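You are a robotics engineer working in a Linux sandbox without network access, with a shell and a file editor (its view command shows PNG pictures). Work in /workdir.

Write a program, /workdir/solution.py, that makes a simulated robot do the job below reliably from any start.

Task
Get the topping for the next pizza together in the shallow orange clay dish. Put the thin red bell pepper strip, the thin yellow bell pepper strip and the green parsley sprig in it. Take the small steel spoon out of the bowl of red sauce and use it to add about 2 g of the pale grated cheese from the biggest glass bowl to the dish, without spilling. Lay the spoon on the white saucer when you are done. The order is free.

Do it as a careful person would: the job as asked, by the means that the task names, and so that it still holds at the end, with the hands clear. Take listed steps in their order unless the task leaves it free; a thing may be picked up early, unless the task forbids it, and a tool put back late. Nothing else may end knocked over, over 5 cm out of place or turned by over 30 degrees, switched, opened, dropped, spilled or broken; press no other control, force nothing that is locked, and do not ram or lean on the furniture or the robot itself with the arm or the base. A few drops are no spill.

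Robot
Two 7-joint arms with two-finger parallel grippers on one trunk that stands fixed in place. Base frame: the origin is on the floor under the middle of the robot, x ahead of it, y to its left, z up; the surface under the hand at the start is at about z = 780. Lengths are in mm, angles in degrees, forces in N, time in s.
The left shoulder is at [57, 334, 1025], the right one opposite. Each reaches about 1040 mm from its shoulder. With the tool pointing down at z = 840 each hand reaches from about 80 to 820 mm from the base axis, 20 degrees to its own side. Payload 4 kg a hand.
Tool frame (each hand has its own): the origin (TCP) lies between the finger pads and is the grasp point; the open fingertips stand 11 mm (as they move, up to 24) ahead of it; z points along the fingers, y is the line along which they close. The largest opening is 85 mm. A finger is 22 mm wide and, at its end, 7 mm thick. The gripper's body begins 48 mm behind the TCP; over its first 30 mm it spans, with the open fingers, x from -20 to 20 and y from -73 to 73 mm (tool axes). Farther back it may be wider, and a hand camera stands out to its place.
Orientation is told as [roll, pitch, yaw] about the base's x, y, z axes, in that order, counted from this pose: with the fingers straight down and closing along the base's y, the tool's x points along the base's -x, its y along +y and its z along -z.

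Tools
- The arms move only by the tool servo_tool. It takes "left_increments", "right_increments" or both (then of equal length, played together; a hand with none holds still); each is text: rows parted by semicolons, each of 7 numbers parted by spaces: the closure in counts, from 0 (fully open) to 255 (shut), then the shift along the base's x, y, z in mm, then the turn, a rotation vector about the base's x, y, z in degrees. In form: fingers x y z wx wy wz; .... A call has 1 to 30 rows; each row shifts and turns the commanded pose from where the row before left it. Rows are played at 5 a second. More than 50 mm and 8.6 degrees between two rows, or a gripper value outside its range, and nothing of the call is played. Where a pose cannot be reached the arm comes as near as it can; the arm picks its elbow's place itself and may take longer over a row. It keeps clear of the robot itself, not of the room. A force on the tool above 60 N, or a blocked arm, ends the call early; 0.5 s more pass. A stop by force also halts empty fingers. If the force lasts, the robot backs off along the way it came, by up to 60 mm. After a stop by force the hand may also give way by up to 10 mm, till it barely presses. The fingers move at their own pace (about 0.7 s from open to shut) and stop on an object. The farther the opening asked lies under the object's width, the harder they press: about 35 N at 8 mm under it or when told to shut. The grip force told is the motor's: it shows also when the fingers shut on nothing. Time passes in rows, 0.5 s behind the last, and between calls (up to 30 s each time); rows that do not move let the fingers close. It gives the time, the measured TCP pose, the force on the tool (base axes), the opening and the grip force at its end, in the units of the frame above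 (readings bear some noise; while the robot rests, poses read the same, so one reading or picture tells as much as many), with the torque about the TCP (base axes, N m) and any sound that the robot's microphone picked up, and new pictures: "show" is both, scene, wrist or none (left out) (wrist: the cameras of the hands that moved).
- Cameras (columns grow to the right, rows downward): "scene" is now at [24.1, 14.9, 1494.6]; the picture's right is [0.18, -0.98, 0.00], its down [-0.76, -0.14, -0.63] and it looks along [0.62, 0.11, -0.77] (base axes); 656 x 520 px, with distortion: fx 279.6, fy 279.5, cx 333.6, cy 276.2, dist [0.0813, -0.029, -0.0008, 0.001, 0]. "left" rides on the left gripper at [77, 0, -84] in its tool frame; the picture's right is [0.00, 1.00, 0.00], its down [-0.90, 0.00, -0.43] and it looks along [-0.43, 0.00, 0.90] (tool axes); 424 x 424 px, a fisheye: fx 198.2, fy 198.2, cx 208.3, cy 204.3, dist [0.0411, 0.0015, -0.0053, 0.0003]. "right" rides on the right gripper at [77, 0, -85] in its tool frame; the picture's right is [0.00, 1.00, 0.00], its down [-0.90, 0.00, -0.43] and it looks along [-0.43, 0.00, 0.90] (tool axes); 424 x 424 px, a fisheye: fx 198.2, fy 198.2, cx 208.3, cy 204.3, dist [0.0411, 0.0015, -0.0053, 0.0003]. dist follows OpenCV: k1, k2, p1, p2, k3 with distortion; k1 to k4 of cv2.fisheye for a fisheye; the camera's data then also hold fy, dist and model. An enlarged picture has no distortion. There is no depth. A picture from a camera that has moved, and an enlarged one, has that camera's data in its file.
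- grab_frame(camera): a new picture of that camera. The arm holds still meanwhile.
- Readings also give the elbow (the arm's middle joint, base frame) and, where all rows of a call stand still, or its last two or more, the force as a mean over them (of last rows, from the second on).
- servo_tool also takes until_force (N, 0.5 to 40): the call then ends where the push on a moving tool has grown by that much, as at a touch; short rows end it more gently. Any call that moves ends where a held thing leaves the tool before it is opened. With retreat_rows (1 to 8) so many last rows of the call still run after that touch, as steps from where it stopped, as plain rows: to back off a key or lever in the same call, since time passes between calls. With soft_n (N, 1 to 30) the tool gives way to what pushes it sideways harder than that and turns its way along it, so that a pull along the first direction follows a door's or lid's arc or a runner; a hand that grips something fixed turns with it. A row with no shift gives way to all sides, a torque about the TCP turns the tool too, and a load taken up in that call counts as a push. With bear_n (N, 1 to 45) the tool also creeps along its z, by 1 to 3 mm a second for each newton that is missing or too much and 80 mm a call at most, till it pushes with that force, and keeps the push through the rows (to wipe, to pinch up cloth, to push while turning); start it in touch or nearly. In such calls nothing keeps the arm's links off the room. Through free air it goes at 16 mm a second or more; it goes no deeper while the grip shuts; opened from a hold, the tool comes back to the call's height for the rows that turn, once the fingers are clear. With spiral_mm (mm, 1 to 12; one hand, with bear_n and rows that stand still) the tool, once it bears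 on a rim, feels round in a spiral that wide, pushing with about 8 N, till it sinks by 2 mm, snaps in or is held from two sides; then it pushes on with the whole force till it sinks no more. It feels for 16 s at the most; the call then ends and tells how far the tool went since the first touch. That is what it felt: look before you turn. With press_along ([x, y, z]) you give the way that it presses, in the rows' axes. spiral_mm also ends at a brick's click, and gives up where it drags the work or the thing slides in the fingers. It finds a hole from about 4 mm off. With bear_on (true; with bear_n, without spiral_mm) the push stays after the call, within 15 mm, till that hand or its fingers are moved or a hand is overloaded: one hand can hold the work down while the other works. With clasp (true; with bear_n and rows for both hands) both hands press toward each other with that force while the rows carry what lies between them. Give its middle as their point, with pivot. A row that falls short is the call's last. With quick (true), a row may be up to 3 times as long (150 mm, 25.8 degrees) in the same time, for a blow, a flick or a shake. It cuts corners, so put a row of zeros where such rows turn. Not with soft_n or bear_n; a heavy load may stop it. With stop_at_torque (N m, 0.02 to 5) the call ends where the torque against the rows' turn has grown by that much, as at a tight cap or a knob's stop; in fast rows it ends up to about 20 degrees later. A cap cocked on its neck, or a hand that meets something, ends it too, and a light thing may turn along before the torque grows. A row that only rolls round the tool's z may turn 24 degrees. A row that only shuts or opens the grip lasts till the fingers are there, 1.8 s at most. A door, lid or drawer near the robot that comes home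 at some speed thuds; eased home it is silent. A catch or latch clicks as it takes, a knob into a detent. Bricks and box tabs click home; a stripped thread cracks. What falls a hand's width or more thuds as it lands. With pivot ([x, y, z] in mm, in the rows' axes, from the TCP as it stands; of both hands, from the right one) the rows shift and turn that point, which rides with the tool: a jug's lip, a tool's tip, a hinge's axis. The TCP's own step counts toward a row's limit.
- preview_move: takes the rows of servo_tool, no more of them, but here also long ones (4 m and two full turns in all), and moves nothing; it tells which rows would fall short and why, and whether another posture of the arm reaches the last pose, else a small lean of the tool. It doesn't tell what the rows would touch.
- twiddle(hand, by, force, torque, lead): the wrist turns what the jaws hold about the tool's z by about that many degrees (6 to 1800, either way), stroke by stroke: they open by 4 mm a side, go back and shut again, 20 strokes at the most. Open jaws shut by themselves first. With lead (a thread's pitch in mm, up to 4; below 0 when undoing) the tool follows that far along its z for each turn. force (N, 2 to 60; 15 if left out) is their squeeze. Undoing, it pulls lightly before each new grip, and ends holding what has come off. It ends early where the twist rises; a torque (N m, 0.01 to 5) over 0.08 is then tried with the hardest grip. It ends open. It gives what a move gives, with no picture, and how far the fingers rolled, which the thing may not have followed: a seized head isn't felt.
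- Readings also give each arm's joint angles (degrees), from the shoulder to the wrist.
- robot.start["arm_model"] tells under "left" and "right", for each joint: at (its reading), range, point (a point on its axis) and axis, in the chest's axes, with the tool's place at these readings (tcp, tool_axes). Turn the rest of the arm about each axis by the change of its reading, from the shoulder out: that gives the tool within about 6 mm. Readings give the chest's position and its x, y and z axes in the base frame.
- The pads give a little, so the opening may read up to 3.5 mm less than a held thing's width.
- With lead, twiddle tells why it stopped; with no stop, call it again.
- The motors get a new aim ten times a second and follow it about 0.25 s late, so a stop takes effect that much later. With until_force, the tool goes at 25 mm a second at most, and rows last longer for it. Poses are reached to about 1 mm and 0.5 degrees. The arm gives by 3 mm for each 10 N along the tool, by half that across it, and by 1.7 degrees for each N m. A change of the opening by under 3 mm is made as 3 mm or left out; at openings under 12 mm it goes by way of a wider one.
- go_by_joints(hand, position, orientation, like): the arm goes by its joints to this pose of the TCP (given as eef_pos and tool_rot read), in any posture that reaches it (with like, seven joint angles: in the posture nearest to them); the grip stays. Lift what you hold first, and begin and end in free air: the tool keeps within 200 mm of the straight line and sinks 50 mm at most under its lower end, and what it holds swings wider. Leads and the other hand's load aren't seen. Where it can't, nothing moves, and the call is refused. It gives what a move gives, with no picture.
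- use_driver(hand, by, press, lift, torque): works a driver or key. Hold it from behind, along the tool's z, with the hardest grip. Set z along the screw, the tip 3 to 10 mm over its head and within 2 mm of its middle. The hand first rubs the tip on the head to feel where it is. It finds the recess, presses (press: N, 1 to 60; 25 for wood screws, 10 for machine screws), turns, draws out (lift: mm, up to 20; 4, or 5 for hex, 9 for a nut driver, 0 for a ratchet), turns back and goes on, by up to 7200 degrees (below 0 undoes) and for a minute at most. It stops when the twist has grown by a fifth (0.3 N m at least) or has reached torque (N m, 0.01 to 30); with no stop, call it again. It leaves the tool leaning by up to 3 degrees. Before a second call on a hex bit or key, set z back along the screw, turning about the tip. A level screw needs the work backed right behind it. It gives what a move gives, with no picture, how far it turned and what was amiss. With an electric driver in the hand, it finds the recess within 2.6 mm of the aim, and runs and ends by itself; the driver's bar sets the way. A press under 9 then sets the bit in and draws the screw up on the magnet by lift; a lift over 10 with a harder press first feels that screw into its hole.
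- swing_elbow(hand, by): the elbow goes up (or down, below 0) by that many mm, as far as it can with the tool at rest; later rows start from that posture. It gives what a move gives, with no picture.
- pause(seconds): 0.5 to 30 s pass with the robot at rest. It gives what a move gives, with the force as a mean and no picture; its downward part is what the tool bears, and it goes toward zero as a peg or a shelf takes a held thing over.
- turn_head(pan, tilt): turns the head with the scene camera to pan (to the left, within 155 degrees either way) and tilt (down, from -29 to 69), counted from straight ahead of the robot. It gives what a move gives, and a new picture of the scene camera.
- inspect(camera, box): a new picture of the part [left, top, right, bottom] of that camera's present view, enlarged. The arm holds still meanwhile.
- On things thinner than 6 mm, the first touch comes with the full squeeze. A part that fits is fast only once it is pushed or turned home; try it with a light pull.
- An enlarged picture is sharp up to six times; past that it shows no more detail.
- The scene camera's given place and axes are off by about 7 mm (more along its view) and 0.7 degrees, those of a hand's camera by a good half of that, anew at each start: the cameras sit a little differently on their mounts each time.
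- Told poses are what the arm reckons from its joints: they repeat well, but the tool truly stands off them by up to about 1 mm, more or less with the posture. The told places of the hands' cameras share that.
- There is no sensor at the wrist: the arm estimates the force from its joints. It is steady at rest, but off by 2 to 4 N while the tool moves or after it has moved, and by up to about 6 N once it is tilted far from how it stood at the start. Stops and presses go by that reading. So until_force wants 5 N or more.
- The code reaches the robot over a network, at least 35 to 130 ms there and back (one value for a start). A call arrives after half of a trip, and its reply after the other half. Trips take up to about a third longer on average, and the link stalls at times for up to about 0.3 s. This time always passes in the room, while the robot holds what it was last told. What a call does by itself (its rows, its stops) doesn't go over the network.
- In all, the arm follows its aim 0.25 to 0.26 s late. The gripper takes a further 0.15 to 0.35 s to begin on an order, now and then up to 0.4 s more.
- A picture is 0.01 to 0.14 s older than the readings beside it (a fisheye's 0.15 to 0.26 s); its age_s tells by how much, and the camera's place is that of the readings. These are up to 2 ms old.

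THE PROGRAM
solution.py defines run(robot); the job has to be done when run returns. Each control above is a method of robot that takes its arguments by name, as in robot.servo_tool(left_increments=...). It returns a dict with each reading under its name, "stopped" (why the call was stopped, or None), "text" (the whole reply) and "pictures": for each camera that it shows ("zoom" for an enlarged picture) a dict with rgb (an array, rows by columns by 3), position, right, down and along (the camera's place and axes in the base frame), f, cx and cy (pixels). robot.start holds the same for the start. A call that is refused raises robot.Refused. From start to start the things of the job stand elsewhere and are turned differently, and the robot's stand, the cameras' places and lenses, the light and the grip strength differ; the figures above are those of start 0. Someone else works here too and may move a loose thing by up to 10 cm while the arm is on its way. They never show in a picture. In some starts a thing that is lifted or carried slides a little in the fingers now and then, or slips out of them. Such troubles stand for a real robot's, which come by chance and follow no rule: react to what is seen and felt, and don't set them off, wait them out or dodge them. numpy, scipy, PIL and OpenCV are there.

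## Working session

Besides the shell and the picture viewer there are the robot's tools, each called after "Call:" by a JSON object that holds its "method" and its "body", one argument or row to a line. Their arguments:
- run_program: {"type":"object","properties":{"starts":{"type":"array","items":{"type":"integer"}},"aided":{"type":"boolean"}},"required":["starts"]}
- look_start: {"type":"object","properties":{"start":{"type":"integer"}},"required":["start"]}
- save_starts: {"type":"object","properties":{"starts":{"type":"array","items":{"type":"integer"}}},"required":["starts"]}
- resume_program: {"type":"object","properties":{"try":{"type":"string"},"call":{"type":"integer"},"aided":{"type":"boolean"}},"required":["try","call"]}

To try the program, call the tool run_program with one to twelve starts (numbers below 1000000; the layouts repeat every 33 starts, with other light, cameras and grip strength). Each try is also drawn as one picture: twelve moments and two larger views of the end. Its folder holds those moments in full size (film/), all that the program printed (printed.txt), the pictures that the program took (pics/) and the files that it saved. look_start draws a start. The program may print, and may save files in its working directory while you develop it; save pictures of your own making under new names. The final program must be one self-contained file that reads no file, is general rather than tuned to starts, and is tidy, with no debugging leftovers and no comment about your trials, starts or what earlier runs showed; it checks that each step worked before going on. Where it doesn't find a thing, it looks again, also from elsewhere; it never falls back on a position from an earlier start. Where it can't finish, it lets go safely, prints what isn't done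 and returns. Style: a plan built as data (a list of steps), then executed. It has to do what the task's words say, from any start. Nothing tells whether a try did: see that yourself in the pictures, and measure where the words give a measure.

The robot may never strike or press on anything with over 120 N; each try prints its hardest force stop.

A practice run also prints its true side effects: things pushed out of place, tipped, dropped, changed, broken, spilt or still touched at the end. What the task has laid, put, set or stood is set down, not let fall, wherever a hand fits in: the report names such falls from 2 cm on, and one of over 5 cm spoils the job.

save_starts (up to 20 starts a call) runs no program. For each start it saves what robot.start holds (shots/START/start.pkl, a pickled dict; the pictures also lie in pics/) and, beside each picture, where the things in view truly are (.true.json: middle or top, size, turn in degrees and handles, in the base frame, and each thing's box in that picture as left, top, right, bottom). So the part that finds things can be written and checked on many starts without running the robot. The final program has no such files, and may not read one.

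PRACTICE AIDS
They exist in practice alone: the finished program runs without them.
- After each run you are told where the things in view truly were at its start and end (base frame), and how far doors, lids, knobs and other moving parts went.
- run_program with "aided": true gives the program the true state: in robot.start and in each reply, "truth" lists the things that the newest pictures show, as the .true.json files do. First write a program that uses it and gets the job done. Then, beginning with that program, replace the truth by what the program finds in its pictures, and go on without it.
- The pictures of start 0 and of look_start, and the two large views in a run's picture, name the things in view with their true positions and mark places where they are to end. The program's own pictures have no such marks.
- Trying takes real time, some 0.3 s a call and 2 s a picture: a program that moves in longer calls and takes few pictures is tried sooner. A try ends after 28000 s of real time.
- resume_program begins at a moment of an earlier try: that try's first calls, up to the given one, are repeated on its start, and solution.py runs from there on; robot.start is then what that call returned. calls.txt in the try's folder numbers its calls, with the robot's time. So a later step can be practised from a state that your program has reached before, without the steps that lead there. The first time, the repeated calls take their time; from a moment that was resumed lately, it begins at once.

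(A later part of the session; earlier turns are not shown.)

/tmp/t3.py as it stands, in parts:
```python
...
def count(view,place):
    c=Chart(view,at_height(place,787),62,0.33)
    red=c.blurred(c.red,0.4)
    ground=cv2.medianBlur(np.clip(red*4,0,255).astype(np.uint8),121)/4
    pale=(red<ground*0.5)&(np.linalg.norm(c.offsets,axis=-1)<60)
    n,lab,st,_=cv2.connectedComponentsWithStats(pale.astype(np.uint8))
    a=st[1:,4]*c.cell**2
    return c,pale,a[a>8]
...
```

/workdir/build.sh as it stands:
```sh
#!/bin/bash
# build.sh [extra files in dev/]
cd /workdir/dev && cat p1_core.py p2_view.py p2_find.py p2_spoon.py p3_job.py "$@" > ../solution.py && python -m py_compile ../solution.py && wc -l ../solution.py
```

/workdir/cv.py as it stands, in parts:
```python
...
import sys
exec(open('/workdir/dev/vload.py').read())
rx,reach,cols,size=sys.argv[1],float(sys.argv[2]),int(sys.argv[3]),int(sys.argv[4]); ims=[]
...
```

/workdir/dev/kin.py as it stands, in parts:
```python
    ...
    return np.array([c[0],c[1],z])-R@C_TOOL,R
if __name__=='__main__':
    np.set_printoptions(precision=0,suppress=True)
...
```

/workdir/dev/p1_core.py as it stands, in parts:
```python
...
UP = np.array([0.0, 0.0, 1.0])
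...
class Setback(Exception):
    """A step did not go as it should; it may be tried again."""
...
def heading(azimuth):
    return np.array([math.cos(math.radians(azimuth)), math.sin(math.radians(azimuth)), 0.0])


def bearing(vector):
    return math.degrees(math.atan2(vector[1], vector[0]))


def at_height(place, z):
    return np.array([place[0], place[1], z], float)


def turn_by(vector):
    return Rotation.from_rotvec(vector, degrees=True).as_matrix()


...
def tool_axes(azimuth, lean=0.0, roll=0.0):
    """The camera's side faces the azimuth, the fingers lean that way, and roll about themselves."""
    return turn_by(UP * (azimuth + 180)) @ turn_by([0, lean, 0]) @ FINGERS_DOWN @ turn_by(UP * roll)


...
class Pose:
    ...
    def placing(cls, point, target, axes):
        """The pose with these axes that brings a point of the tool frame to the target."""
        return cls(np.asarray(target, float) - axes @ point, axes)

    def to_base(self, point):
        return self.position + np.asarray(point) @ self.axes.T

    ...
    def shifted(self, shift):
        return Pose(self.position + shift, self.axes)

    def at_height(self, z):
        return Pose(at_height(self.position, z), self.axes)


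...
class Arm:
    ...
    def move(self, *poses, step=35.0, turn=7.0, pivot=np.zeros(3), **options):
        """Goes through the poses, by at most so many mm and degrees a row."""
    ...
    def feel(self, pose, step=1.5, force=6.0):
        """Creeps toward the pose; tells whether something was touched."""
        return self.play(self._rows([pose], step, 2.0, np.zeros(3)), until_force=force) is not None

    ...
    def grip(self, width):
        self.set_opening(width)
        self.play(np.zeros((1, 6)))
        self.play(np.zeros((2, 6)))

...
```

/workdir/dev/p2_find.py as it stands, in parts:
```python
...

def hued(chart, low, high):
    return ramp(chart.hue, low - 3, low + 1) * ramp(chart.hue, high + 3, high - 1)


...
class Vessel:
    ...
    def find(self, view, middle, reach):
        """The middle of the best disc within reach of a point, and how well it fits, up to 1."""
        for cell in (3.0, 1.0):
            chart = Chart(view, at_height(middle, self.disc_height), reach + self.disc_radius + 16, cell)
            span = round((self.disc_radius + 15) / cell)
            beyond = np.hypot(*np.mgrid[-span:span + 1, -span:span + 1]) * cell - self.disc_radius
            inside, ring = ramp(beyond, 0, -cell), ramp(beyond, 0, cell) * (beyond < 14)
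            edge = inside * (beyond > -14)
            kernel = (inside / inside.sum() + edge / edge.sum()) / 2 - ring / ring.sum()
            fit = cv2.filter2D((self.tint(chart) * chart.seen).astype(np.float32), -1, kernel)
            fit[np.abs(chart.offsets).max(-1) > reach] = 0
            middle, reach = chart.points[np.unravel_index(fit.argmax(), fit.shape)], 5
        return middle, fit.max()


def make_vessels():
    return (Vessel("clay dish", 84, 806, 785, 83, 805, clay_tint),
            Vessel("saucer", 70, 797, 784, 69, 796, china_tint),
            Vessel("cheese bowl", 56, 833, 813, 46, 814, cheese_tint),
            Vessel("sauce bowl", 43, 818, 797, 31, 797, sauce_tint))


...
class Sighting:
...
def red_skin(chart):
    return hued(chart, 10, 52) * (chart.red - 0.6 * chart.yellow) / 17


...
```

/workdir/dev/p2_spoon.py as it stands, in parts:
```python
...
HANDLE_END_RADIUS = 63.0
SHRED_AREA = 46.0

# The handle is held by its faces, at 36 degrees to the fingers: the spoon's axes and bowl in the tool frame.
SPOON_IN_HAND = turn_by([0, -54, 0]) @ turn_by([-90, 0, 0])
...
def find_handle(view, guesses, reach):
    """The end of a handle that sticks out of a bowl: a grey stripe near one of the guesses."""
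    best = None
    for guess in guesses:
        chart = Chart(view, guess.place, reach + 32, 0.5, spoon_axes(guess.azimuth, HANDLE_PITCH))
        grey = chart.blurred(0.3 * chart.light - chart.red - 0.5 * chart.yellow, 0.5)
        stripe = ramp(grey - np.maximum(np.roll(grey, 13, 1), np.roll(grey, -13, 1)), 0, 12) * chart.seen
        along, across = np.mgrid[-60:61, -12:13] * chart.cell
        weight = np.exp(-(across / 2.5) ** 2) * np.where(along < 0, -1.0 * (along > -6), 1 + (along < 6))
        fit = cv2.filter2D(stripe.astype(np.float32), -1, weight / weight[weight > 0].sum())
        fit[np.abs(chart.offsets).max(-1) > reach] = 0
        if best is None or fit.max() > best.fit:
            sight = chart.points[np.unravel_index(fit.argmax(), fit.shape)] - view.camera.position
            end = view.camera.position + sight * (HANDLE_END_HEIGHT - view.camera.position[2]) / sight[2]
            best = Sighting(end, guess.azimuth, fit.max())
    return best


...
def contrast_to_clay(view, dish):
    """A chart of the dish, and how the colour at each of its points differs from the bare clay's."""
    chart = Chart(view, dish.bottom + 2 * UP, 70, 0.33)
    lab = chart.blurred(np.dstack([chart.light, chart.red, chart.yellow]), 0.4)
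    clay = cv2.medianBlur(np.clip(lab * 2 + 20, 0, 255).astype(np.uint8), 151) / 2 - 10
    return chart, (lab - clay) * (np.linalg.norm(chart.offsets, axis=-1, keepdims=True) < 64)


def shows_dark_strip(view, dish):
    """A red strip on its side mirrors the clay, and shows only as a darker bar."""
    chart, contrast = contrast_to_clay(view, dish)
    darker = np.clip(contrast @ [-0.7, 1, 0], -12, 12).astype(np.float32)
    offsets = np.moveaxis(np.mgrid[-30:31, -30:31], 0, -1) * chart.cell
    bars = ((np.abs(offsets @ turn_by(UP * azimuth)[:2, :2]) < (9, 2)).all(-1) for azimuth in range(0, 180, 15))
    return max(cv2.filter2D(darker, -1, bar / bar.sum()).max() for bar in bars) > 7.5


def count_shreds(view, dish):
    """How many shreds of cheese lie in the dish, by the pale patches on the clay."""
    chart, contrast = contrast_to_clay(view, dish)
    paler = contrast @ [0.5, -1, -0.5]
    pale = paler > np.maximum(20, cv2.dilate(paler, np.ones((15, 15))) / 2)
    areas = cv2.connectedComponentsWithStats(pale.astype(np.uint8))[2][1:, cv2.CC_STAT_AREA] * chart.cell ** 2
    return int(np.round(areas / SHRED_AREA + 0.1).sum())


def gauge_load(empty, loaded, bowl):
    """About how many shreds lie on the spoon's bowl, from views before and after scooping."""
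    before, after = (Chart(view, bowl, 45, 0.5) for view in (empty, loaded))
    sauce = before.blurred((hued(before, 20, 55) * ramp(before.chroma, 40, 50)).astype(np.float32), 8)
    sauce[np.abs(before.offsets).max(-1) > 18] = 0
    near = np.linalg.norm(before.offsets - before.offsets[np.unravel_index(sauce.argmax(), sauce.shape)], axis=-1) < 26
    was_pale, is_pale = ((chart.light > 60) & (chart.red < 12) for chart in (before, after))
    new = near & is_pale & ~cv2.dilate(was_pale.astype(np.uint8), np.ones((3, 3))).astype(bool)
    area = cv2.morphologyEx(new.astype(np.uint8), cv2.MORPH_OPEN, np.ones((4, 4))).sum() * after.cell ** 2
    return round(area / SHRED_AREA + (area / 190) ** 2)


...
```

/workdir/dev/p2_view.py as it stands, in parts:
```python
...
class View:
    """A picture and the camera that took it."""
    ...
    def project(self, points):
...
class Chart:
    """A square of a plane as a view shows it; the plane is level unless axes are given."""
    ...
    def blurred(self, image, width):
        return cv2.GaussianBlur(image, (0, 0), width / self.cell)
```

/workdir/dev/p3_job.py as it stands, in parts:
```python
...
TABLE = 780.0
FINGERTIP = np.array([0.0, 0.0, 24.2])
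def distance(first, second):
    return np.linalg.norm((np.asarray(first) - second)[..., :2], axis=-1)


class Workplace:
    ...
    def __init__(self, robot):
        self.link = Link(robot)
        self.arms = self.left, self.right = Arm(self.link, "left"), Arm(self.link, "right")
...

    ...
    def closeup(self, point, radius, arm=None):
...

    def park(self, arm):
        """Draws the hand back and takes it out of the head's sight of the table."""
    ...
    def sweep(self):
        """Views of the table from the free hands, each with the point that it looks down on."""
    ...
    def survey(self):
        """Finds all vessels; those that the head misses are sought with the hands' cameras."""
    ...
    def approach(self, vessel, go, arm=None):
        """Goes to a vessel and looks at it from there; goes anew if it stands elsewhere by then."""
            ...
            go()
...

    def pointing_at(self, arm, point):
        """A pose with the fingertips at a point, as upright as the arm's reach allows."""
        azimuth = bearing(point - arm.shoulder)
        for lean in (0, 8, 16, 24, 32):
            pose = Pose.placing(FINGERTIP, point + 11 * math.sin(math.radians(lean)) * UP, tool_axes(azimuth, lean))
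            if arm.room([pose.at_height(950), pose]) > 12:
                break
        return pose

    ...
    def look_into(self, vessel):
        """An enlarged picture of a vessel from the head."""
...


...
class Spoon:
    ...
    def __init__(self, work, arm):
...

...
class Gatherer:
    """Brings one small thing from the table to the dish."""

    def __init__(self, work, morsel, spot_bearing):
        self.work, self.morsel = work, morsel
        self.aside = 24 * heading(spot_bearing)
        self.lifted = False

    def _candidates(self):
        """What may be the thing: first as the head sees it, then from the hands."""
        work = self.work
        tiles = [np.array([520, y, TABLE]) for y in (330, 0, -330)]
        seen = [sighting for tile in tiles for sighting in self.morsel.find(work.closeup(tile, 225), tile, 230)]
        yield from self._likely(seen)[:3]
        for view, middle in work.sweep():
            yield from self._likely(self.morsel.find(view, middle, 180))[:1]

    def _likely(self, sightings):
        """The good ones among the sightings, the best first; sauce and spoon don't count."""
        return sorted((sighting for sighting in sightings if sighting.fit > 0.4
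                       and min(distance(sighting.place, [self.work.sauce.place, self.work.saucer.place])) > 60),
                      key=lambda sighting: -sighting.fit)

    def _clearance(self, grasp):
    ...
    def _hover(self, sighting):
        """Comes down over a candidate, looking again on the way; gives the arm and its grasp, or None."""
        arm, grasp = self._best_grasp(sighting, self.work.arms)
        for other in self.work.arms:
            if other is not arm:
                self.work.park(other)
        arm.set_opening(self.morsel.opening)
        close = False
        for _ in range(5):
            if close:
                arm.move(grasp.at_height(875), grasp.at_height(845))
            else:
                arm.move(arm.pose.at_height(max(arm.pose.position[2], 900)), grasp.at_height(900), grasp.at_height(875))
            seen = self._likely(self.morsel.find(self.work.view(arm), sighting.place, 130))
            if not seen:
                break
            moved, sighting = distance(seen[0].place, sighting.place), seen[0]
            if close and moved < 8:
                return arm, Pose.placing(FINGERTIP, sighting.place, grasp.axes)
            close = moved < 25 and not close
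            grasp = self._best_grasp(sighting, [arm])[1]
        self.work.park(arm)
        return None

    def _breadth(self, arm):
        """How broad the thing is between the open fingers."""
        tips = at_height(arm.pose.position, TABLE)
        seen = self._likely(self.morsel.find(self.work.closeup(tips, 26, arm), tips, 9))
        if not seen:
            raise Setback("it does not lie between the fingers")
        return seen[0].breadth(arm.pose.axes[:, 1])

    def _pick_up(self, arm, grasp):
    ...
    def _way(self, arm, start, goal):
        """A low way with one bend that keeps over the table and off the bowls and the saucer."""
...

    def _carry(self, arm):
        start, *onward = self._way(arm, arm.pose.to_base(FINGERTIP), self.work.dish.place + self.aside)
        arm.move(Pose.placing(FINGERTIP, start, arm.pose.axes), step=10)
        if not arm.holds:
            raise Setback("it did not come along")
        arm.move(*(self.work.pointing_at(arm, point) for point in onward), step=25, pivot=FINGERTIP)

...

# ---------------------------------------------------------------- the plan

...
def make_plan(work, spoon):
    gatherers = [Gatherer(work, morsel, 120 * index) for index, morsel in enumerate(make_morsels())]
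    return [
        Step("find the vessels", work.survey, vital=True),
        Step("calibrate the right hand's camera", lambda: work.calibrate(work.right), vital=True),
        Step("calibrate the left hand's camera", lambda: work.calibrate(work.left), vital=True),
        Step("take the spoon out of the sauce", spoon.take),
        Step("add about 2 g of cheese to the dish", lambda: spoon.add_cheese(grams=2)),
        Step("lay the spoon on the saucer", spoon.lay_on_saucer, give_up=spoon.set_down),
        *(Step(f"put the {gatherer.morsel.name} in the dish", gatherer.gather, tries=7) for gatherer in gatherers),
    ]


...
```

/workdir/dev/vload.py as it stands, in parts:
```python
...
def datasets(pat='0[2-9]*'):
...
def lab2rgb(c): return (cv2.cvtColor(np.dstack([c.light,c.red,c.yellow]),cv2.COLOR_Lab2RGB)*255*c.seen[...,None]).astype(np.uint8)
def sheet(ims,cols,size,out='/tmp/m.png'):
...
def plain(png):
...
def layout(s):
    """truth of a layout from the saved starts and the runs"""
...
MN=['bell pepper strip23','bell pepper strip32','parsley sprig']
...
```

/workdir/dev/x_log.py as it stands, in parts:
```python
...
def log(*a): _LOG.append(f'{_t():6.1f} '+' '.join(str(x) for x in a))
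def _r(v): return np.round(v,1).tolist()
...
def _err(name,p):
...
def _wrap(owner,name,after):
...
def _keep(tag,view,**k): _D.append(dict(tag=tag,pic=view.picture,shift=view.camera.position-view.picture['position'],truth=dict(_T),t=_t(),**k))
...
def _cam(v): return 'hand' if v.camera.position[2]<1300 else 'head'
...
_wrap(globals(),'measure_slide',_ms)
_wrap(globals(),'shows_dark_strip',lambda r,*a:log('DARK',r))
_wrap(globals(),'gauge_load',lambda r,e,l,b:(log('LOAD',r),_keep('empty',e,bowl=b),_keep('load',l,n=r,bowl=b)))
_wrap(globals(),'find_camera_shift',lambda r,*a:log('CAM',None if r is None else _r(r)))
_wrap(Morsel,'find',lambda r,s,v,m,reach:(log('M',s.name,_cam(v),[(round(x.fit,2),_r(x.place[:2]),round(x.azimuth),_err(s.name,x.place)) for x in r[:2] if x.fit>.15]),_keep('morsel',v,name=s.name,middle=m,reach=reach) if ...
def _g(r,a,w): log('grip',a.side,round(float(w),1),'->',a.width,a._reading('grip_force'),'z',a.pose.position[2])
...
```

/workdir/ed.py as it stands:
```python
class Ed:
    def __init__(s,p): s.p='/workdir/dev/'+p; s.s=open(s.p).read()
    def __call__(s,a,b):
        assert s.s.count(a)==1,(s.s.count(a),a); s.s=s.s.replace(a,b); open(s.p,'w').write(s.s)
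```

```bash
cd /workdir && python - <<'E'
from ed import Ed
e=Ed('p2_find.py')
e('''@dataclass(eq=False)
class Morsel:
    """A small thing of one strong colour, and the opening at which the fingers meet it."""
    name: str
    hues: tuple
    tint: tuple
    length: float
    width: float
    height: float
    opening: float
    tender: bool = False
    mirrors_clay: bool = False

    def find(self, view, middle, reach):
        """What looks like it within reach of a point of the ground, the best first."""
        chart = Chart(view, middle + UP * self.height / 2, reach + 25, 0.5)
        strength = (self.tint[0] * chart.red + self.tint[1] * chart.yellow) * hued(chart, *self.hues) * chart.seen
        tinted = strength > np.maximum(1, cv2.dilate(strength.astype(np.float32), np.ones((61, 61))) / 2)
        whole = cv2.morphologyEx(tinted.astype(np.uint8), cv2.MORPH_CLOSE, np.ones((7, 7)))
        crowd = cv2.boxFilter(whole.astype(np.float32), -1, (121, 121), normalize=False)
        _, labels, boxes, centres = cv2.connectedComponentsWithStats(whole)
        sightings = []
        for label in np.flatnonzero(boxes[1:, cv2.CC_STAT_AREA] * chart.cell ** 2 > 30) + 1:
            spots = chart.points[labels == label]
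            across, along = np.linalg.eigh(np.cov(spots.T[:2]))[1].T
            extent = np.percentile(spots[:, :2] @ np.c_[along, across], [1, 99], axis=0)
            place = at_height(np.c_[along, across] @ extent.mean(0), middle[2])
            misfit = np.log((np.ptp(extent, axis=0) + chart.cell) / [self.length, self.width + 1]) / [0.4, 0.55]
            alone = min(1, len(spots) / max(1, crowd[int(centres[label, 1]), int(centres[label, 0])]))
            if np.abs(place - middle).max() < reach:
                sightings.append(Sighting(place, bearing(along), alone * math.exp(-misfit @ misfit / 2), spots))
        return sorted(sightings, key=lambda sighting: -sighting.fit)


def make_morsels():
    return (Morsel("red pepper strip", (10, 52), (0.059, -0.035), 23, 6, 5, 20, mirrors_clay=True),
            Morsel("yellow pepper strip", (65, 113), (-0.036, 0.036), 32, 6, 5, 20),
            Morsel("parsley sprig", (113, 160), (-0.055, 0), 19, 16, 8, 32, tender=True))
''','''def red_skin(chart):
    return hued(chart, 10, 52) * (chart.red - 0.6 * chart.yellow) / 17


def red_flesh(chart):
    return hued(chart, 30, 55) * chart.chroma / 34


def yellow_skin(chart):
    return hued(chart, 65, 113) * (chart.yellow - chart.red) / 28


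def yellow_flesh(chart):
    return hued(chart, 60, 100) * chart.chroma / 36


def leaf_green(chart):
    return hued(chart, 113, 160) * -chart.red / 18


@dataclass(eq=False)
class Morsel:
    """A small thing, the tints that its sides show (over 1 where they do), and the opening to meet it with."""
    name: str
    tints: tuple
    length: float
    width: float
    height: float
    opening: float
    tender: bool = False

    def find(self, view, middle, reach):
        """What looks like it within reach of a point of the ground."""
        chart = Chart(view, middle + UP * self.height / 2, reach + 25, 0.5)
        return [sighting for tint in self.tints for sighting in self._patches(chart, tint, middle[2])
                if np.abs(sighting.place - middle).max() < reach]

    def _patches(self, chart, tint, ground):
        """Each patch of a tint; it fits if it has the thing's size and lies by itself."""
        strength = (tint(chart) * chart.seen).astype(np.float32)
        tinted = strength > np.maximum(1, cv2.dilate(strength, np.ones((61, 61))) / 2)
        whole = cv2.morphologyEx(tinted.astype(np.uint8), cv2.MORPH_CLOSE, np.ones((7, 7)))
        crowd = cv2.boxFilter(whole.astype(np.float32), -1, (121, 121), normalize=False)
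        _, labels, boxes, centres = cv2.connectedComponentsWithStats(whole)
        for label in np.flatnonzero(boxes[1:, cv2.CC_STAT_AREA] * chart.cell ** 2 > 30) + 1:
            spots = chart.points[labels == label]
            across, along = np.linalg.eigh(np.cov(spots.T[:2]))[1].T
            extent = np.percentile(spots[:, :2] @ np.c_[along, across], [1, 99], axis=0)
            misfit = np.log((np.ptp(extent, axis=0) + chart.cell) / [self.length, self.width + 1]) / [0.4, 0.55]
            alone = min(1, len(spots) / max(1, crowd[int(centres[label, 1]), int(centres[label, 0])]))
            yield Sighting(at_height(np.c_[along, across] @ extent.mean(0), ground), bearing(along),
                           alone * math.exp(-misfit @ misfit / 2), spots)


def make_morsels():
    return (Morsel("yellow pepper strip", (yellow_skin, yellow_flesh), length=32, width=6, height=5, opening=20),
            Morsel("red pepper strip", (red_skin, red_flesh), length=23, width=6, height=5, opening=20),
            Morsel("parsley sprig", (leaf_green,), length=19, width=16, height=8, opening=32, tender=True))
''')
E
cat > /tmp/ev.py <<'E'
exec(open('/workdir/dev/vload.py').read())
M={m.name:m for m in make_morsels()}
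from collections import Counter
def best(m,tint,v,mid,reach):
    k=Morsel(m.name,(tint,),m.length,m.width,m.height,m.opening)
    return sorted(k.find(v,mid,reach),key=lambda s:-s.fit)
for r,D in datasets('04[23]*'):
    for d in D:
        if d['tag']=='morsel' and 'strip' in d['name']:
            m=M[d['name']]; v=View(d['pic'],d['shift']); cam='hand' if v.camera.position[2]<1300 else 'head'
            o=[[ (round(float(s.fit),2),np.round(s.place[:2]).astype(int).tolist(),round(s.azimuth)%180) for s in best(m,t,v,d['middle'],d['reach']) if s.fit>.3][:3] for t in m.tints]
            a,b=o
            same=len(a)==1 and len(b)==1 and np.hypot(*np.subtract(a[0][1],b[0][1]))<1.5 and abs(a[0][2]-b[0][2])<4
            if not same and (a or b) and not (len(a)==1 and not b): print(r,round(d['t']),d['name'][:3],cam,d['reach'],o)
E
python /tmp/ev.py
```

```text
042_start13 155 red hand 130 [[(1.0, [384, -131], 82)], [(0.8, [384, -134], 80)]]
042_start13 156 red hand 130 [[(0.99, [384, -131], 83)], [(0.35, [384, -136], 74)]]
042_start16 160 red hand 130 [[(0.98, [537, 137], 78)], [(0.9, [537, 136], 74)]]
042_start18 210 red hand 130 [[(1.0, [484, -191], 67)], [(0.98, [484, -192], 65), (0.66, [573, -149], 167)]]
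042_start4 198 red hand 130 [[(1.0, [440, -44], 67)], [(1.0, [440, -45], 62)]]
043_start33 257 yel hand 130 [[], [(0.82, [402, 118], 98)]]
043_start33 269 yel hand 130 [[], [(0.83, [402, 118], 98)]]
043_start33 283 yel hand 180 [[], [(0.89, [406, 114], 98)]]
043_start33 287 yel hand 130 [[], [(0.77, [404, 117], 99)]]
043_start33 297 yel hand 180 [[], [(0.76, [404, 116], 99)]]
043_start33 312 yel hand 130 [[], [(0.87, [401, 119], 99)]]
043_start33 329 yel hand 130 [[], [(0.82, [402, 118], 99)]]
043_start33 357 yel hand 130 [[], [(0.8, [402, 119], 99)]]
043_start33 374 yel hand 130 [[], [(0.72, [403, 117], 99)]]
043_start33 386 yel hand 180 [[], [(0.67, [405, 116], 100)]]
043_start33 403 yel hand 130 [[], [(0.74, [402, 120], 99)]]
043_start33 420 yel hand 130 [[], [(0.81, [402, 118], 99)]]
043_start33 435 yel hand 130 [[], [(0.88, [403, 118], 99)]]
043_start33 447 yel hand 130 [[], [(0.89, [402, 119], 98)]]
043_start33 467 yel hand 130 [[], [(0.76, [403, 117], 100)]]
043_start33 477 yel hand 180 [[], [(0.54, [404, 116], 99)]]
043_start33 486 yel hand 180 [[], [(0.31, [593, -175], 145)]]
043_start33 493 yel hand 130 [[], [(0.9, [402, 120], 99)]]
043_start33 510 yel hand 130 [[], [(0.85, [402, 119], 99)]]
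043_start33 525 yel hand 130 [[], [(0.83, [402, 119], 99)]]
043_start33 537 yel hand 130 [[], [(0.79, [402, 118], 99)]]
043_start33 555 yel hand 130 [[], [(0.83, [403, 118], 99)]]
043_start33 570 yel hand 130 [[], [(0.75, [403, 118], 99)]]
043_start33 620 yel hand 130 [[], [(0.89, [402, 118], 99)]]
043_start33 649 yel hand 130 [[], [(0.76, [404, 117], 99)]]
043_start33 664 yel hand 130 [[], [(0.75, [404, 117], 100)]]
043_start33 681 yel hand 130 [[], [(0.81, [402, 118], 99)]]
043_start33 700 yel hand 130 [[], [(0.77, [403, 119], 99)]]
043_start33 714 yel hand 130 [[], [(0.82, [402, 118], 99)]]
043_start33 725 yel hand 130 [[], [(0.76, [402, 119], 99)]]
043_start33 743 yel hand 130 [[], [(0.75, [403, 118], 99)]]
043_start33 744 yel hand 130 [[], [(0.74, [402, 118], 99)]]
043_start33 754 yel hand 180 [[], [(0.69, [404, 117], 99)]]
043_start33 771 yel hand 130 [[], [(0.87, [403, 120], 99)]]
043_start33 789 yel hand 130 [[], [(0.78, [402, 118], 99)]]
043_start35 155 red hand 130 [[(0.99, [368, -267], 70)], [(0.84, [367, -270], 59)]]
043_start35 156 red hand 130 [[(0.95, [368, -267], 71)], [(0.93, [368, -268], 66)]]
043_start36 299 yel head 84 [[(0.98, [533, -123], 35)], [(0.51, [532, -123], 27)]]
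043_start37 201 red hand 130 [[(1.0, [439, -46], 67)], [(0.97, [440, -47], 62)]]
043_start37 203 red hand 130 [[(1.0, [440, -45], 67)], [(0.98, [440, -46], 63)]]
043_start37 235 red hand 130 [[(0.93, [571, -338], 56), (0.66, [468, -225], 129)], [(0.96, [571, -337], 58), (0.9, [469, -225], 128)]]
043_start45 180 red hand 130 [[(0.96, [385, -234], 12)], [(0.96, [383, -234], 13)]]
```

```bash
cd /workdir && python - <<'E'
import re
from ed import Ed
e=Ed('p2_find.py')
s=e.s; i=s.index('def red_skin(chart):')
s=s[:i]+'''def reddish(chart):
    return hued(chart, 10, 55) * chart.chroma / 34


def redder_than_clay(chart):
    return hued(chart, 10, 52) * (chart.red - 0.6 * chart.yellow) / 17


def yellowish(chart):
    return hued(chart, 60, 113) * chart.chroma / 36


def yellower_than_clay(chart):
    return hued(chart, 65, 113) * (chart.yellow - chart.red) / 28


def greenish(chart):
    return hued(chart, 113, 160) * -chart.red / 18


@dataclass(eq=False)
class Morsel:
    """A small thing: the tints (over 1 where it shows) that tell it from table and dish, and its size."""
    name: str
    on_table: callable
    in_dish: callable
    length: float
    width: float
    height: float
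    opening: float
    tender: bool = False
    clay_coloured_side: bool = False

    def find(self, view, middle, reach, tint):
        """The patches of a tint near a point of the ground; one fits if it has the size and lies by itself."""
        chart = Chart(view, middle + UP * self.height / 2, reach + 25, 0.5)
        strength = (tint(chart) * chart.seen).astype(np.float32)
        tinted = strength > np.maximum(1, cv2.dilate(strength, np.ones((61, 61))) / 2)
        whole = cv2.morphologyEx(tinted.astype(np.uint8), cv2.MORPH_CLOSE, np.ones((7, 7)))
        crowd = cv2.boxFilter(whole.astype(np.float32), -1, (121, 121), normalize=False)
        _, labels, boxes, centres = cv2.connectedComponentsWithStats(whole)
        sightings = []
        for label in np.flatnonzero(boxes[1:, cv2.CC_STAT_AREA] * chart.cell ** 2 > 30) + 1:
            spots = chart.points[labels == label]
            across, along = np.linalg.eigh(np.cov(spots.T[:2]))[1].T
            extent = np.percentile(spots[:, :2] @ np.c_[along, across], [1, 99], axis=0)
            place = at_height(np.c_[along, across] @ extent.mean(0), middle[2])
            misfit = np.log((np.ptp(extent, axis=0) + chart.cell) / [self.length, self.width + 1]) / [0.4, 0.55]
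            alone = min(1, len(spots) / max(1, crowd[int(centres[label, 1]), int(centres[label, 0])]))
            if np.abs(place - middle).max() < reach:
                sightings.append(Sighting(place, bearing(along), alone * math.exp(-misfit @ misfit / 2), spots))
        return sightings


def make_morsels():
    return (Morsel("red pepper strip", reddish, redder_than_clay, length=23, width=6, height=5, opening=20,
                   clay_coloured_side=True),
            Morsel("yellow pepper strip", yellowish, yellower_than_clay, length=32, width=6, height=5, opening=20),
            Morsel("parsley sprig", greenish, greenish, length=19, width=16, height=8, opening=32, tender=True))
'''
open(e.p,'w').write(s)
E
cat > /tmp/ev2.py <<'E'
exec(open('/workdir/dev/vload.py').read())
import sys
from multiprocessing import Pool
MS=make_morsels()
def one(r):
    s=int(r.split('start')[1]); T=layout(s); out=[]
    done=0
    for f in sorted(glob.glob(f'/workdir/runs/{r}/pics/*_zoom.json')):
        j=json.load(open(f))
        if j['position'][2]<1300 or j['f']>1500: continue
        v=View(plain(f[:-5]+'.png')); H,W=v.picture['rgb'].shape[:2]
        for y in (330,0,-330):
            tile=np.array([520,y,780.]); u=v.project(tile)
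            if abs(u[0]-W/2)<W*.12 and abs(u[1]-H/2)<H*.12 and done<3:
                done+=1
                for m,n in zip(MS[:2],MN):
                    for tint in (m.on_table,m.in_dish):
                        for x in m.find(v,tile,230,tint):
                            if x.fit>.4:
                                near=min((np.hypot(*(np.array(t['centre'])-x.place)[:2]),k) for k,t in T.items())
                                out.append((m.name[:3],'T' if tint is m.on_table else 'd',round(float(x.fit),2),'TRUE' if near[1]==n and near[0]<25 else (np.round(x.place[:2]).astype(int).tolist(),near[1][:12],round(near[0]))))
    tr={(a,b):c for a,b,c,d in out if d=='TRUE'}
    return r,done,tr,[o for o in out if o[3]!='TRUE' and o[1]=='T']
if __name__=='__main__':
    with Pool(4) as p:
        for x in p.map(one,[d.split('/')[-1] for d in sorted(glob.glob('/workdir/runs/04[23]*'))]): print(x[0],x[1],list(x[2].values()),x[3])
E
python /tmp/ev2.py
```

```text
multiprocessing.pool.RemoteTraceback: 
"""
Traceback (most recent call last):
  File "/tmp/ev2.py", line 6, in one
    s=int(r.split('start')[1]); T=layout(s); out=[]
                                  ~~~~~~^^^
  File "<string>", line 27, in layout
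IndexError: list index out of range
"""

The above exception was the direct cause of the following exception:

Traceback (most recent call last):
  File "/tmp/ev2.py", line 26, in <module>
    for x in p.map(one,[d.split('/')[-1] for d in sorted(glob.glob('/workdir/runs/04[23]*'))]): print(x[0],x[1],list(x[2].values()),x[3])
             ~~~~~^^^^^^^^^^^^^^^^^^^^^^^^^^^^^^^^^^^^^^^^^^^^^^^^^^^^^^^^^^^^^^^^^^^^^^^^^^^^
IndexError: list index out of range
```

```bash
cd /workdir && sed -i 's/if int(r.split(.start.)\[1\])%33==s%33:/if D and int(r.split("start")[1])%33==s%33:/' dev/vload.py && python /tmp/ev2.py
```

```text
042_start12 3 [0.98, 0.98] [('red', 'T', 0.96, ([400, -253], 'bell pepper ', 28))]
042_start13 3 [0.99, 0.99, 0.99, 0.99] [('red', 'T', 0.44, ([498, 1], 'grated chees', 49))]
042_start14 3 [0.99, 1.0, 0.99, 0.97] [('red', 'T', 0.98, ([539, 78], 'grated chees', 44))]
042_start15 3 [0.99, 0.97, 1.0, 0.96] [('red', 'T', 0.91, ([441, 109], 'grated chees', 47)), ('red', 'T', 0.92, ([441, 109], 'grated chees', 47))]
042_start16 3 [0.98, 0.99, 1.0, 0.99] [('red', 'T', 0.58, ([618, 138], 'grated chees', 48)), ('red', 'T', 0.68, ([651, 133], 'grated chees', 39)), ('red', 'T', 0.51, ([619, 138], 'grated chees', 48)), ('red', 'T', 0.7, ([651, 133], 'grated chees', 39))]
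042_start18 3 [0.98, 0.97, 0.9, 0.97] [('red', 'T', 0.64, ([506, 55], 'grated chees', 36))]
042_start19 3 [1.0, 0.98, 1.0, 1.0] []
042_start4 3 [0.97, 0.99, 0.73, 0.56] [('red', 'T', 0.5, ([308, 501], 'saucer', 292)), ('red', 'T', 0.77, ([542, 13], 'grated chees', 50))]
043_start33 3 [0.95, 1.0, 0.89, 0.97] [('red', 'T', 0.45, ([484, 39], 'grated chees', 43))]
043_start34 3 [0.96, 1.0, 0.98] [('red', 'T', 0.66, ([520, 42], 'grated chees', 49))]
043_start35 3 [0.88, 0.97, 0.98, 0.99] [('red', 'T', 0.56, ([750, 532], 'saucer', 255))]
043_start36 3 [0.98, 0.99, 0.99, 0.99] [('red', 'T', 0.63, ([428, 78], 'grated chees', 45))]
043_start37 3 [0.98, 0.99, 0.73, 0.88] []
043_start38 3 [0.99, 0.97, 1.0, 1.0] [('yel', 'T', 0.59, ([668, -507], 'serving boar', 148))]
043_start39 3 [0.99, 0.98, 0.99, 0.96] []
043_start40 3 [1.0, 1.0, 0.97, 0.98] []
043_start41 3 [1.0, 0.98, 0.88, 0.97] []
043_start43 3 [0.99, 1.0, 0.99, 0.99] []
043_start44 3 [1.0, 0.99, 0.99, 0.99] []
043_start45 3 [0.99, 0.95, 1.0, 0.97] []
```

```bash
cd /workdir && python - <<'E'
exec(open('/workdir/dev/vload.py').read())
import os
P={}
for s in range(20):
    T={}
    for c in ['scene','left','right']:
        for t in json.load(open(f'/workdir/shots/{s}/pics/000_{c}.true.json'))['things']:
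            if 'centre' in t and 'size' in t: T[t['name']+(str(int(t['size'][0])) if 'strip' in t['name'] else '')]=t
    for k,t in T.items(): P.setdefault(k,[]).append(t['centre']+t['size'])
for k,v in P.items():
    v=np.array(v); print(k,len(v),v[:,:3].min(0),v[:,:3].max(0),v[0,3:])
E
```

```text
bell pepper strip32 16 [ 313. -212.  782.] [546. 318. 782.] [32.  6.  5.]
clay dish 20 [ 473. -159.  793.] [640. -40. 793.] [168. 164.  26.]
bell pepper strip23 13 [ 336. -300.  782.] [486. 124. 782.] [23.  6.  5.]
parsley sprig 19 [ 320. -439.  784.] [632. 102. 784.] [16. 18.  8.]
small spoon 20 [ 468. -324.  806.] [ 568. -224.  806.] [96. 24. 12.]
grated cheese bowl 20 [462.  35. 807.] [667. 265. 807.] [111. 108.  53.]
pizza sauce bowl 20 [ 480. -340.  799.] [ 580. -240.  799.] [86. 84. 38.]
diced tomato bowl 19 [ 671. -228.  799.] [ 771. -128.  799.] [78. 77. 38.]
sweetcorn bowl 19 [ 655. -306.  799.] [ 755. -206.  799.] [78. 77. 38.]
saucer 19 [389. 236. 788.] [593. 416. 788.] [140. 136.  17.]
olive bowl 10 [ 778. -255.  803.] [ 878. -155.  803.] [68. 66. 46.]
pizza seasoning bowl 3 [830. -85. 795.] [830.  15. 795.] [57. 56. 30.]
chilli flake bowl 11 [723.  18. 795.] [773. 118. 795.] [57. 56. 30.]
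serving board 7 [ 764. -444.  788.] [ 864. -344.  788.] [118. 318.  16.]
```

```bash
cd /workdir && python - <<'E'
from ed import Ed
e=Ed('p2_spoon.py')
e('''SHRED_AREA = 46.0
''','''SHRED_AREA = 46.0
DISH_FLOOR_RADIUS = 42.0
''')
e('''    """A red strip on its side mirrors the clay, and shows only as a darker bar."""''','''    """A red strip with its flesh up has the clay's hue, and shows only as a darker bar."""''')
e('''def count_shreds(view, dish):''','''def find_bare_spot(view, dish, morsel):
    """Where, from the dish's middle, and which way round a thing has most room on the bare floor."""
    chart, contrast = contrast_to_clay(view, dish)
    radii = np.linalg.norm(chart.offsets, axis=-1)
    bare = (np.linalg.norm(chart.blurred(contrast, 0.7), axis=-1) < 10) & (radii < DISH_FLOOR_RADIUS)
    gaps = cv2.distanceTransform(bare.astype(np.uint8), cv2.DIST_L2, 5) * chart.cell - morsel.width / 2
    spots = []
    for azimuth in range(0, 180, 15):
        axes = turn_by(UP * azimuth)[:2, :2]
        spine = np.outer(np.linspace(-0.5, 0.5, 7), axes[:, 0]) * (morsel.length - morsel.width) / chart.cell
        room = np.min([np.roll(gaps, shift, (0, 1)) for shift in spine.round().astype(int)], axis=0)
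        finger_reach = np.linalg.norm(np.abs(chart.offsets @ axes) + (11, morsel.opening / 2 + 5), axis=-1)
        merit = np.minimum(room, 5) - np.maximum(finger_reach - DISH_FLOOR_RADIUS - 2, 0) / 2 - radii / 20
        spots.append(Sighting(at_height(chart.offsets[peak(merit)], 0), azimuth, merit.max()))
    return max(spots, key=lambda spot: spot.fit)


def count_shreds(view, dish):''')
e('chart.points[np.unravel_index(fit.argmax(), fit.shape)] - view','chart.points[peak(fit)] - view')
e('before.offsets[np.unravel_index(sauce.argmax(), sauce.shape)]','before.offsets[peak(sauce)]')
e=Ed('p2_find.py')
e('chart.points[np.unravel_index(fit.argmax(), fit.shape)], 5','chart.points[peak(fit)], 5')
e('''def hued(chart''','''def peak(image):
    return np.unravel_index(image.argmax(), image.shape)


def hued(chart''')
e=Ed('p3_job.py')
e('''    def pointing_at(self, arm, point):
        """A pose with the fingertips at a point, as upright as the arm's reach allows."""
        azimuth = bearing(point - arm.shoulder)
        for lean in (0, 8, 16, 24, 32):
            pose = Pose.placing(FINGERTIP, point + 11 * math.sin(math.radians(lean)) * UP, tool_axes(azimuth, lean))
''','''    def pointing_at(self, arm, point, along=None):
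        """A pose with the fingertips at a point, their faces along an azimuth, as upright as the reach allows."""
        azimuth = bearing(point - arm.shoulder)
        roll = 0 if along is None else (azimuth - along + 90) % 180 - 90
        for lean in (0, 8, 16, 24, 32):
            tips = point + 13 * math.sin(math.radians(lean)) * UP
            pose = Pose.placing(FINGERTIP, tips, tool_axes(azimuth, lean, roll))
''')
e('''    def __init__(self, work, morsel, spot_bearing):
        self.work, self.morsel = work, morsel
        self.aside = 24 * heading(spot_bearing)
        self.lifted = False

    def _candidates(self):
        """What may be the thing: first as the head sees it, then from the hands."""
        work = self.work
        tiles = [np.array([520, y, TABLE]) for y in (330, 0, -330)]
        seen = [sighting for tile in tiles for sighting in self.morsel.find(work.closeup(tile, 225), tile, 230)]
        yield from self._likely(seen)[:3]
        for view, middle in work.sweep():
            yield from self._likely(self.morsel.find(view, middle, 180))[:1]

    def _likely(self, sightings):
        """The good ones among the sightings, the best first; sauce and spoon don't count."""
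        return sorted((sighting for sighting in sightings if sighting.fit > 0.4
                       and min(distance(sighting.place, [self.work.sauce.place, self.work.saucer.place])) > 60),
                      key=lambda sighting: -sighting.fit)
''','''    def __init__(self, work, morsel):
        self.work, self.morsel = work, morsel
        self.lifted = False

    def _sightings(self, reach, *looks):
        """What may be the thing on the open table, the best first; a look is a view and its middle."""
        taken = [(vessel.place, max(vessel.radius, 60)) for vessel in self.work.vessels]
        seen = [sighting for view, middle in looks
                for sighting in self.morsel.find(view, middle, reach, self.morsel.on_table)]
        likely = []
        for sighting in sorted(seen, key=lambda sighting: -sighting.fit):
            if sighting.fit > 0.4 and all(distance(sighting.place, place) > radius for place, radius in taken):
                likely.append(sighting)
                taken.append((sighting.place, 15))
        return likely

    def _candidates(self):
        """Seeks the thing first with the head, then with the hands."""
        tiles = [np.array([500, y, TABLE]) for y in (270, 0, -270)]
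        yield from self._sightings(220, *((self.work.closeup(tile, 215), tile) for tile in tiles))[:3]
        for look in self.work.sweep():
            yield from self._sightings(180, look)[:1]
''')
e('seen = self._likely(self.morsel.find(self.work.view(arm), sighting.place, 130))','seen = self._sightings(130, (self.work.view(arm), sighting.place))')
e('seen = self._likely(self.morsel.find(self.work.closeup(tips, 26, arm), tips, 9))','seen = self._sightings(9, (self.work.closeup(tips, 26, arm), tips))')
s=e.s; i=s.index('    def _carry(self, arm):'); j=s.index('# ---------------------------------------------------------------- the plan')
e(s[i:j],'''    def _carry(self, arm, spot):
        start, *onward = self._way(arm, arm.pose.to_base(FINGERTIP), self.work.dish.place + spot.place)
        arm.move(Pose.placing(FINGERTIP, start, arm.pose.axes), step=10)
        if not arm.holds:
            raise Setback("it did not come along")
        bend, goal = self.work.pointing_at(arm, onward[0]), self.work.pointing_at(arm, onward[1], spot.azimuth)
        arm.move(bend, goal, step=25, pivot=FINGERTIP)

    def _set_down(self, arm, pose):
        arm.feel(pose, step=4)
        arm.grip(self.morsel.opening - 4)
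        arm.move(arm.pose.at_height(880), step=15)

    def _shows_clearly(self, view):
        dish = self.work.dish
        return any(sighting.fit > 0.35 and distance(sighting.place, dish.place) < dish.radius - 15
                   for sighting in self.morsel.find(view, dish.bottom, dish.radius, self.morsel.in_dish))

    def _shows_faintly(self, view):
        return self.morsel.clay_coloured_side and shows_dark_strip(view, self.work.dish)

    def gather(self):
        work, dish = self.work, self.work.dish
        work.survey()
        view = work.look_into(dish)
        if self.lifted and self._shows_clearly(view):
            return
        spot = find_bare_spot(view, dish, self.morsel)
        arm, grasp = next(filter(None, map(self._hover, self._candidates())), (None, None))
        if arm is None:
            if self.lifted and self._shows_faintly(view):
                return
            raise Setback("it is not to be seen")
        self._pick_up(arm, grasp)
        self.lifted = True
        try:
            work.approach(dish, lambda: self._carry(arm, spot), arm)
            pose = work.pointing_at(arm, dish.bottom + spot.place + 7 * UP, spot.azimuth)
            arm.move(pose.shifted(20 * UP), step=15)
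        except Setback:
            if arm.holds:
                self._set_down(arm, arm.pose.at_height(grasp.position[2] + 3))
            raise
        self._set_down(arm, pose)
        work.park(arm)
        view = work.look_into(dish)
        if not (self._shows_clearly(view) or self._shows_faintly(view)):
            raise Setback("it does not show in the dish")


''')
e('gatherers = [Gatherer(work, morsel, 120 * index) for index, morsel in enumerate(make_morsels())]','gatherers = [Gatherer(work, morsel) for morsel in make_morsels()]')
e=Ed('x_log.py')
e("lambda r,s,v,m,reach:(log('M',s.name,_cam(v),[(round(x.fit,2),_r(x.place[:2]),round(x.azimuth),_err(s.name,x.place)) for x in r[:2] if x.fit>.15])","lambda r,s,v,m,reach,tint:(log('M',s.name,_cam(v),[(round(float(x.fit),2),_r(x.place[:2]),round(x.azimuth),_err(s.name,x.place)) for x in sorted(r,key=lambda x:-x.fit)[:2] if x.fit>.15])")
e("_wrap(globals(),'shows_dark_strip'","_wrap(globals(),'find_bare_spot',lambda r,v,d,m:(log('SPOT',_r(r.place[:2]),'abs',_r((r.place+d.place)[:2]),r.azimuth,round(float(r.fit),1)),_keep('spot',v,place=d.place,spot=r.place,az=r.azimuth,name=m.name)))\n_wrap(globals(),'shows_dark_strip'")
E
cat > /tmp/free.py <<'E'
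exec(open('/workdir/dev/vload.py').read())
import time
ims=[]; MS=make_morsels()
for r,D in datasets('04[23]*'):
    c=[d for d in D if d['tag']=='count'][-1]
    ds=[d for d in D if d['tag']=='morsel' and d['reach']==84]
    for d,m in ((ds[0],MS[1]),([x for x in ds if 'yel' in x['name']][-1],MS[2])):
        dish=make_vessels()[0]; dish.place=d['middle']; v=View(d['pic'],d['shift'])
        t=time.time(); s=find_bare_spot(v,dish,m); t=time.time()-t
        chart,contrast=contrast_to_clay(v,dish); im=lab2rgb(chart).copy()
        im[np.linalg.norm(chart.blurred(contrast,.7),axis=-1)>=10]//=2
        e=[tuple(np.round(((s.place[:2]+k*(m.length-m.width)/2*heading(s.azimuth)[:2])/chart.cell+212)[::-1]).astype(int).tolist()) for k in (-1,1)]
        cv2.line(im,*e,(0,0,255),int(m.width/chart.cell))
        ims.append((f'{r} {s.fit:.1f} {t:.1f}s',np.ascontiguousarray(im[::-1,::-1][50:-50,50:-50])))
sheet(ims,8,195)
E
python /tmp/free.py && ./build.sh x_log.py
```

```text
1175 ../solution.py
```

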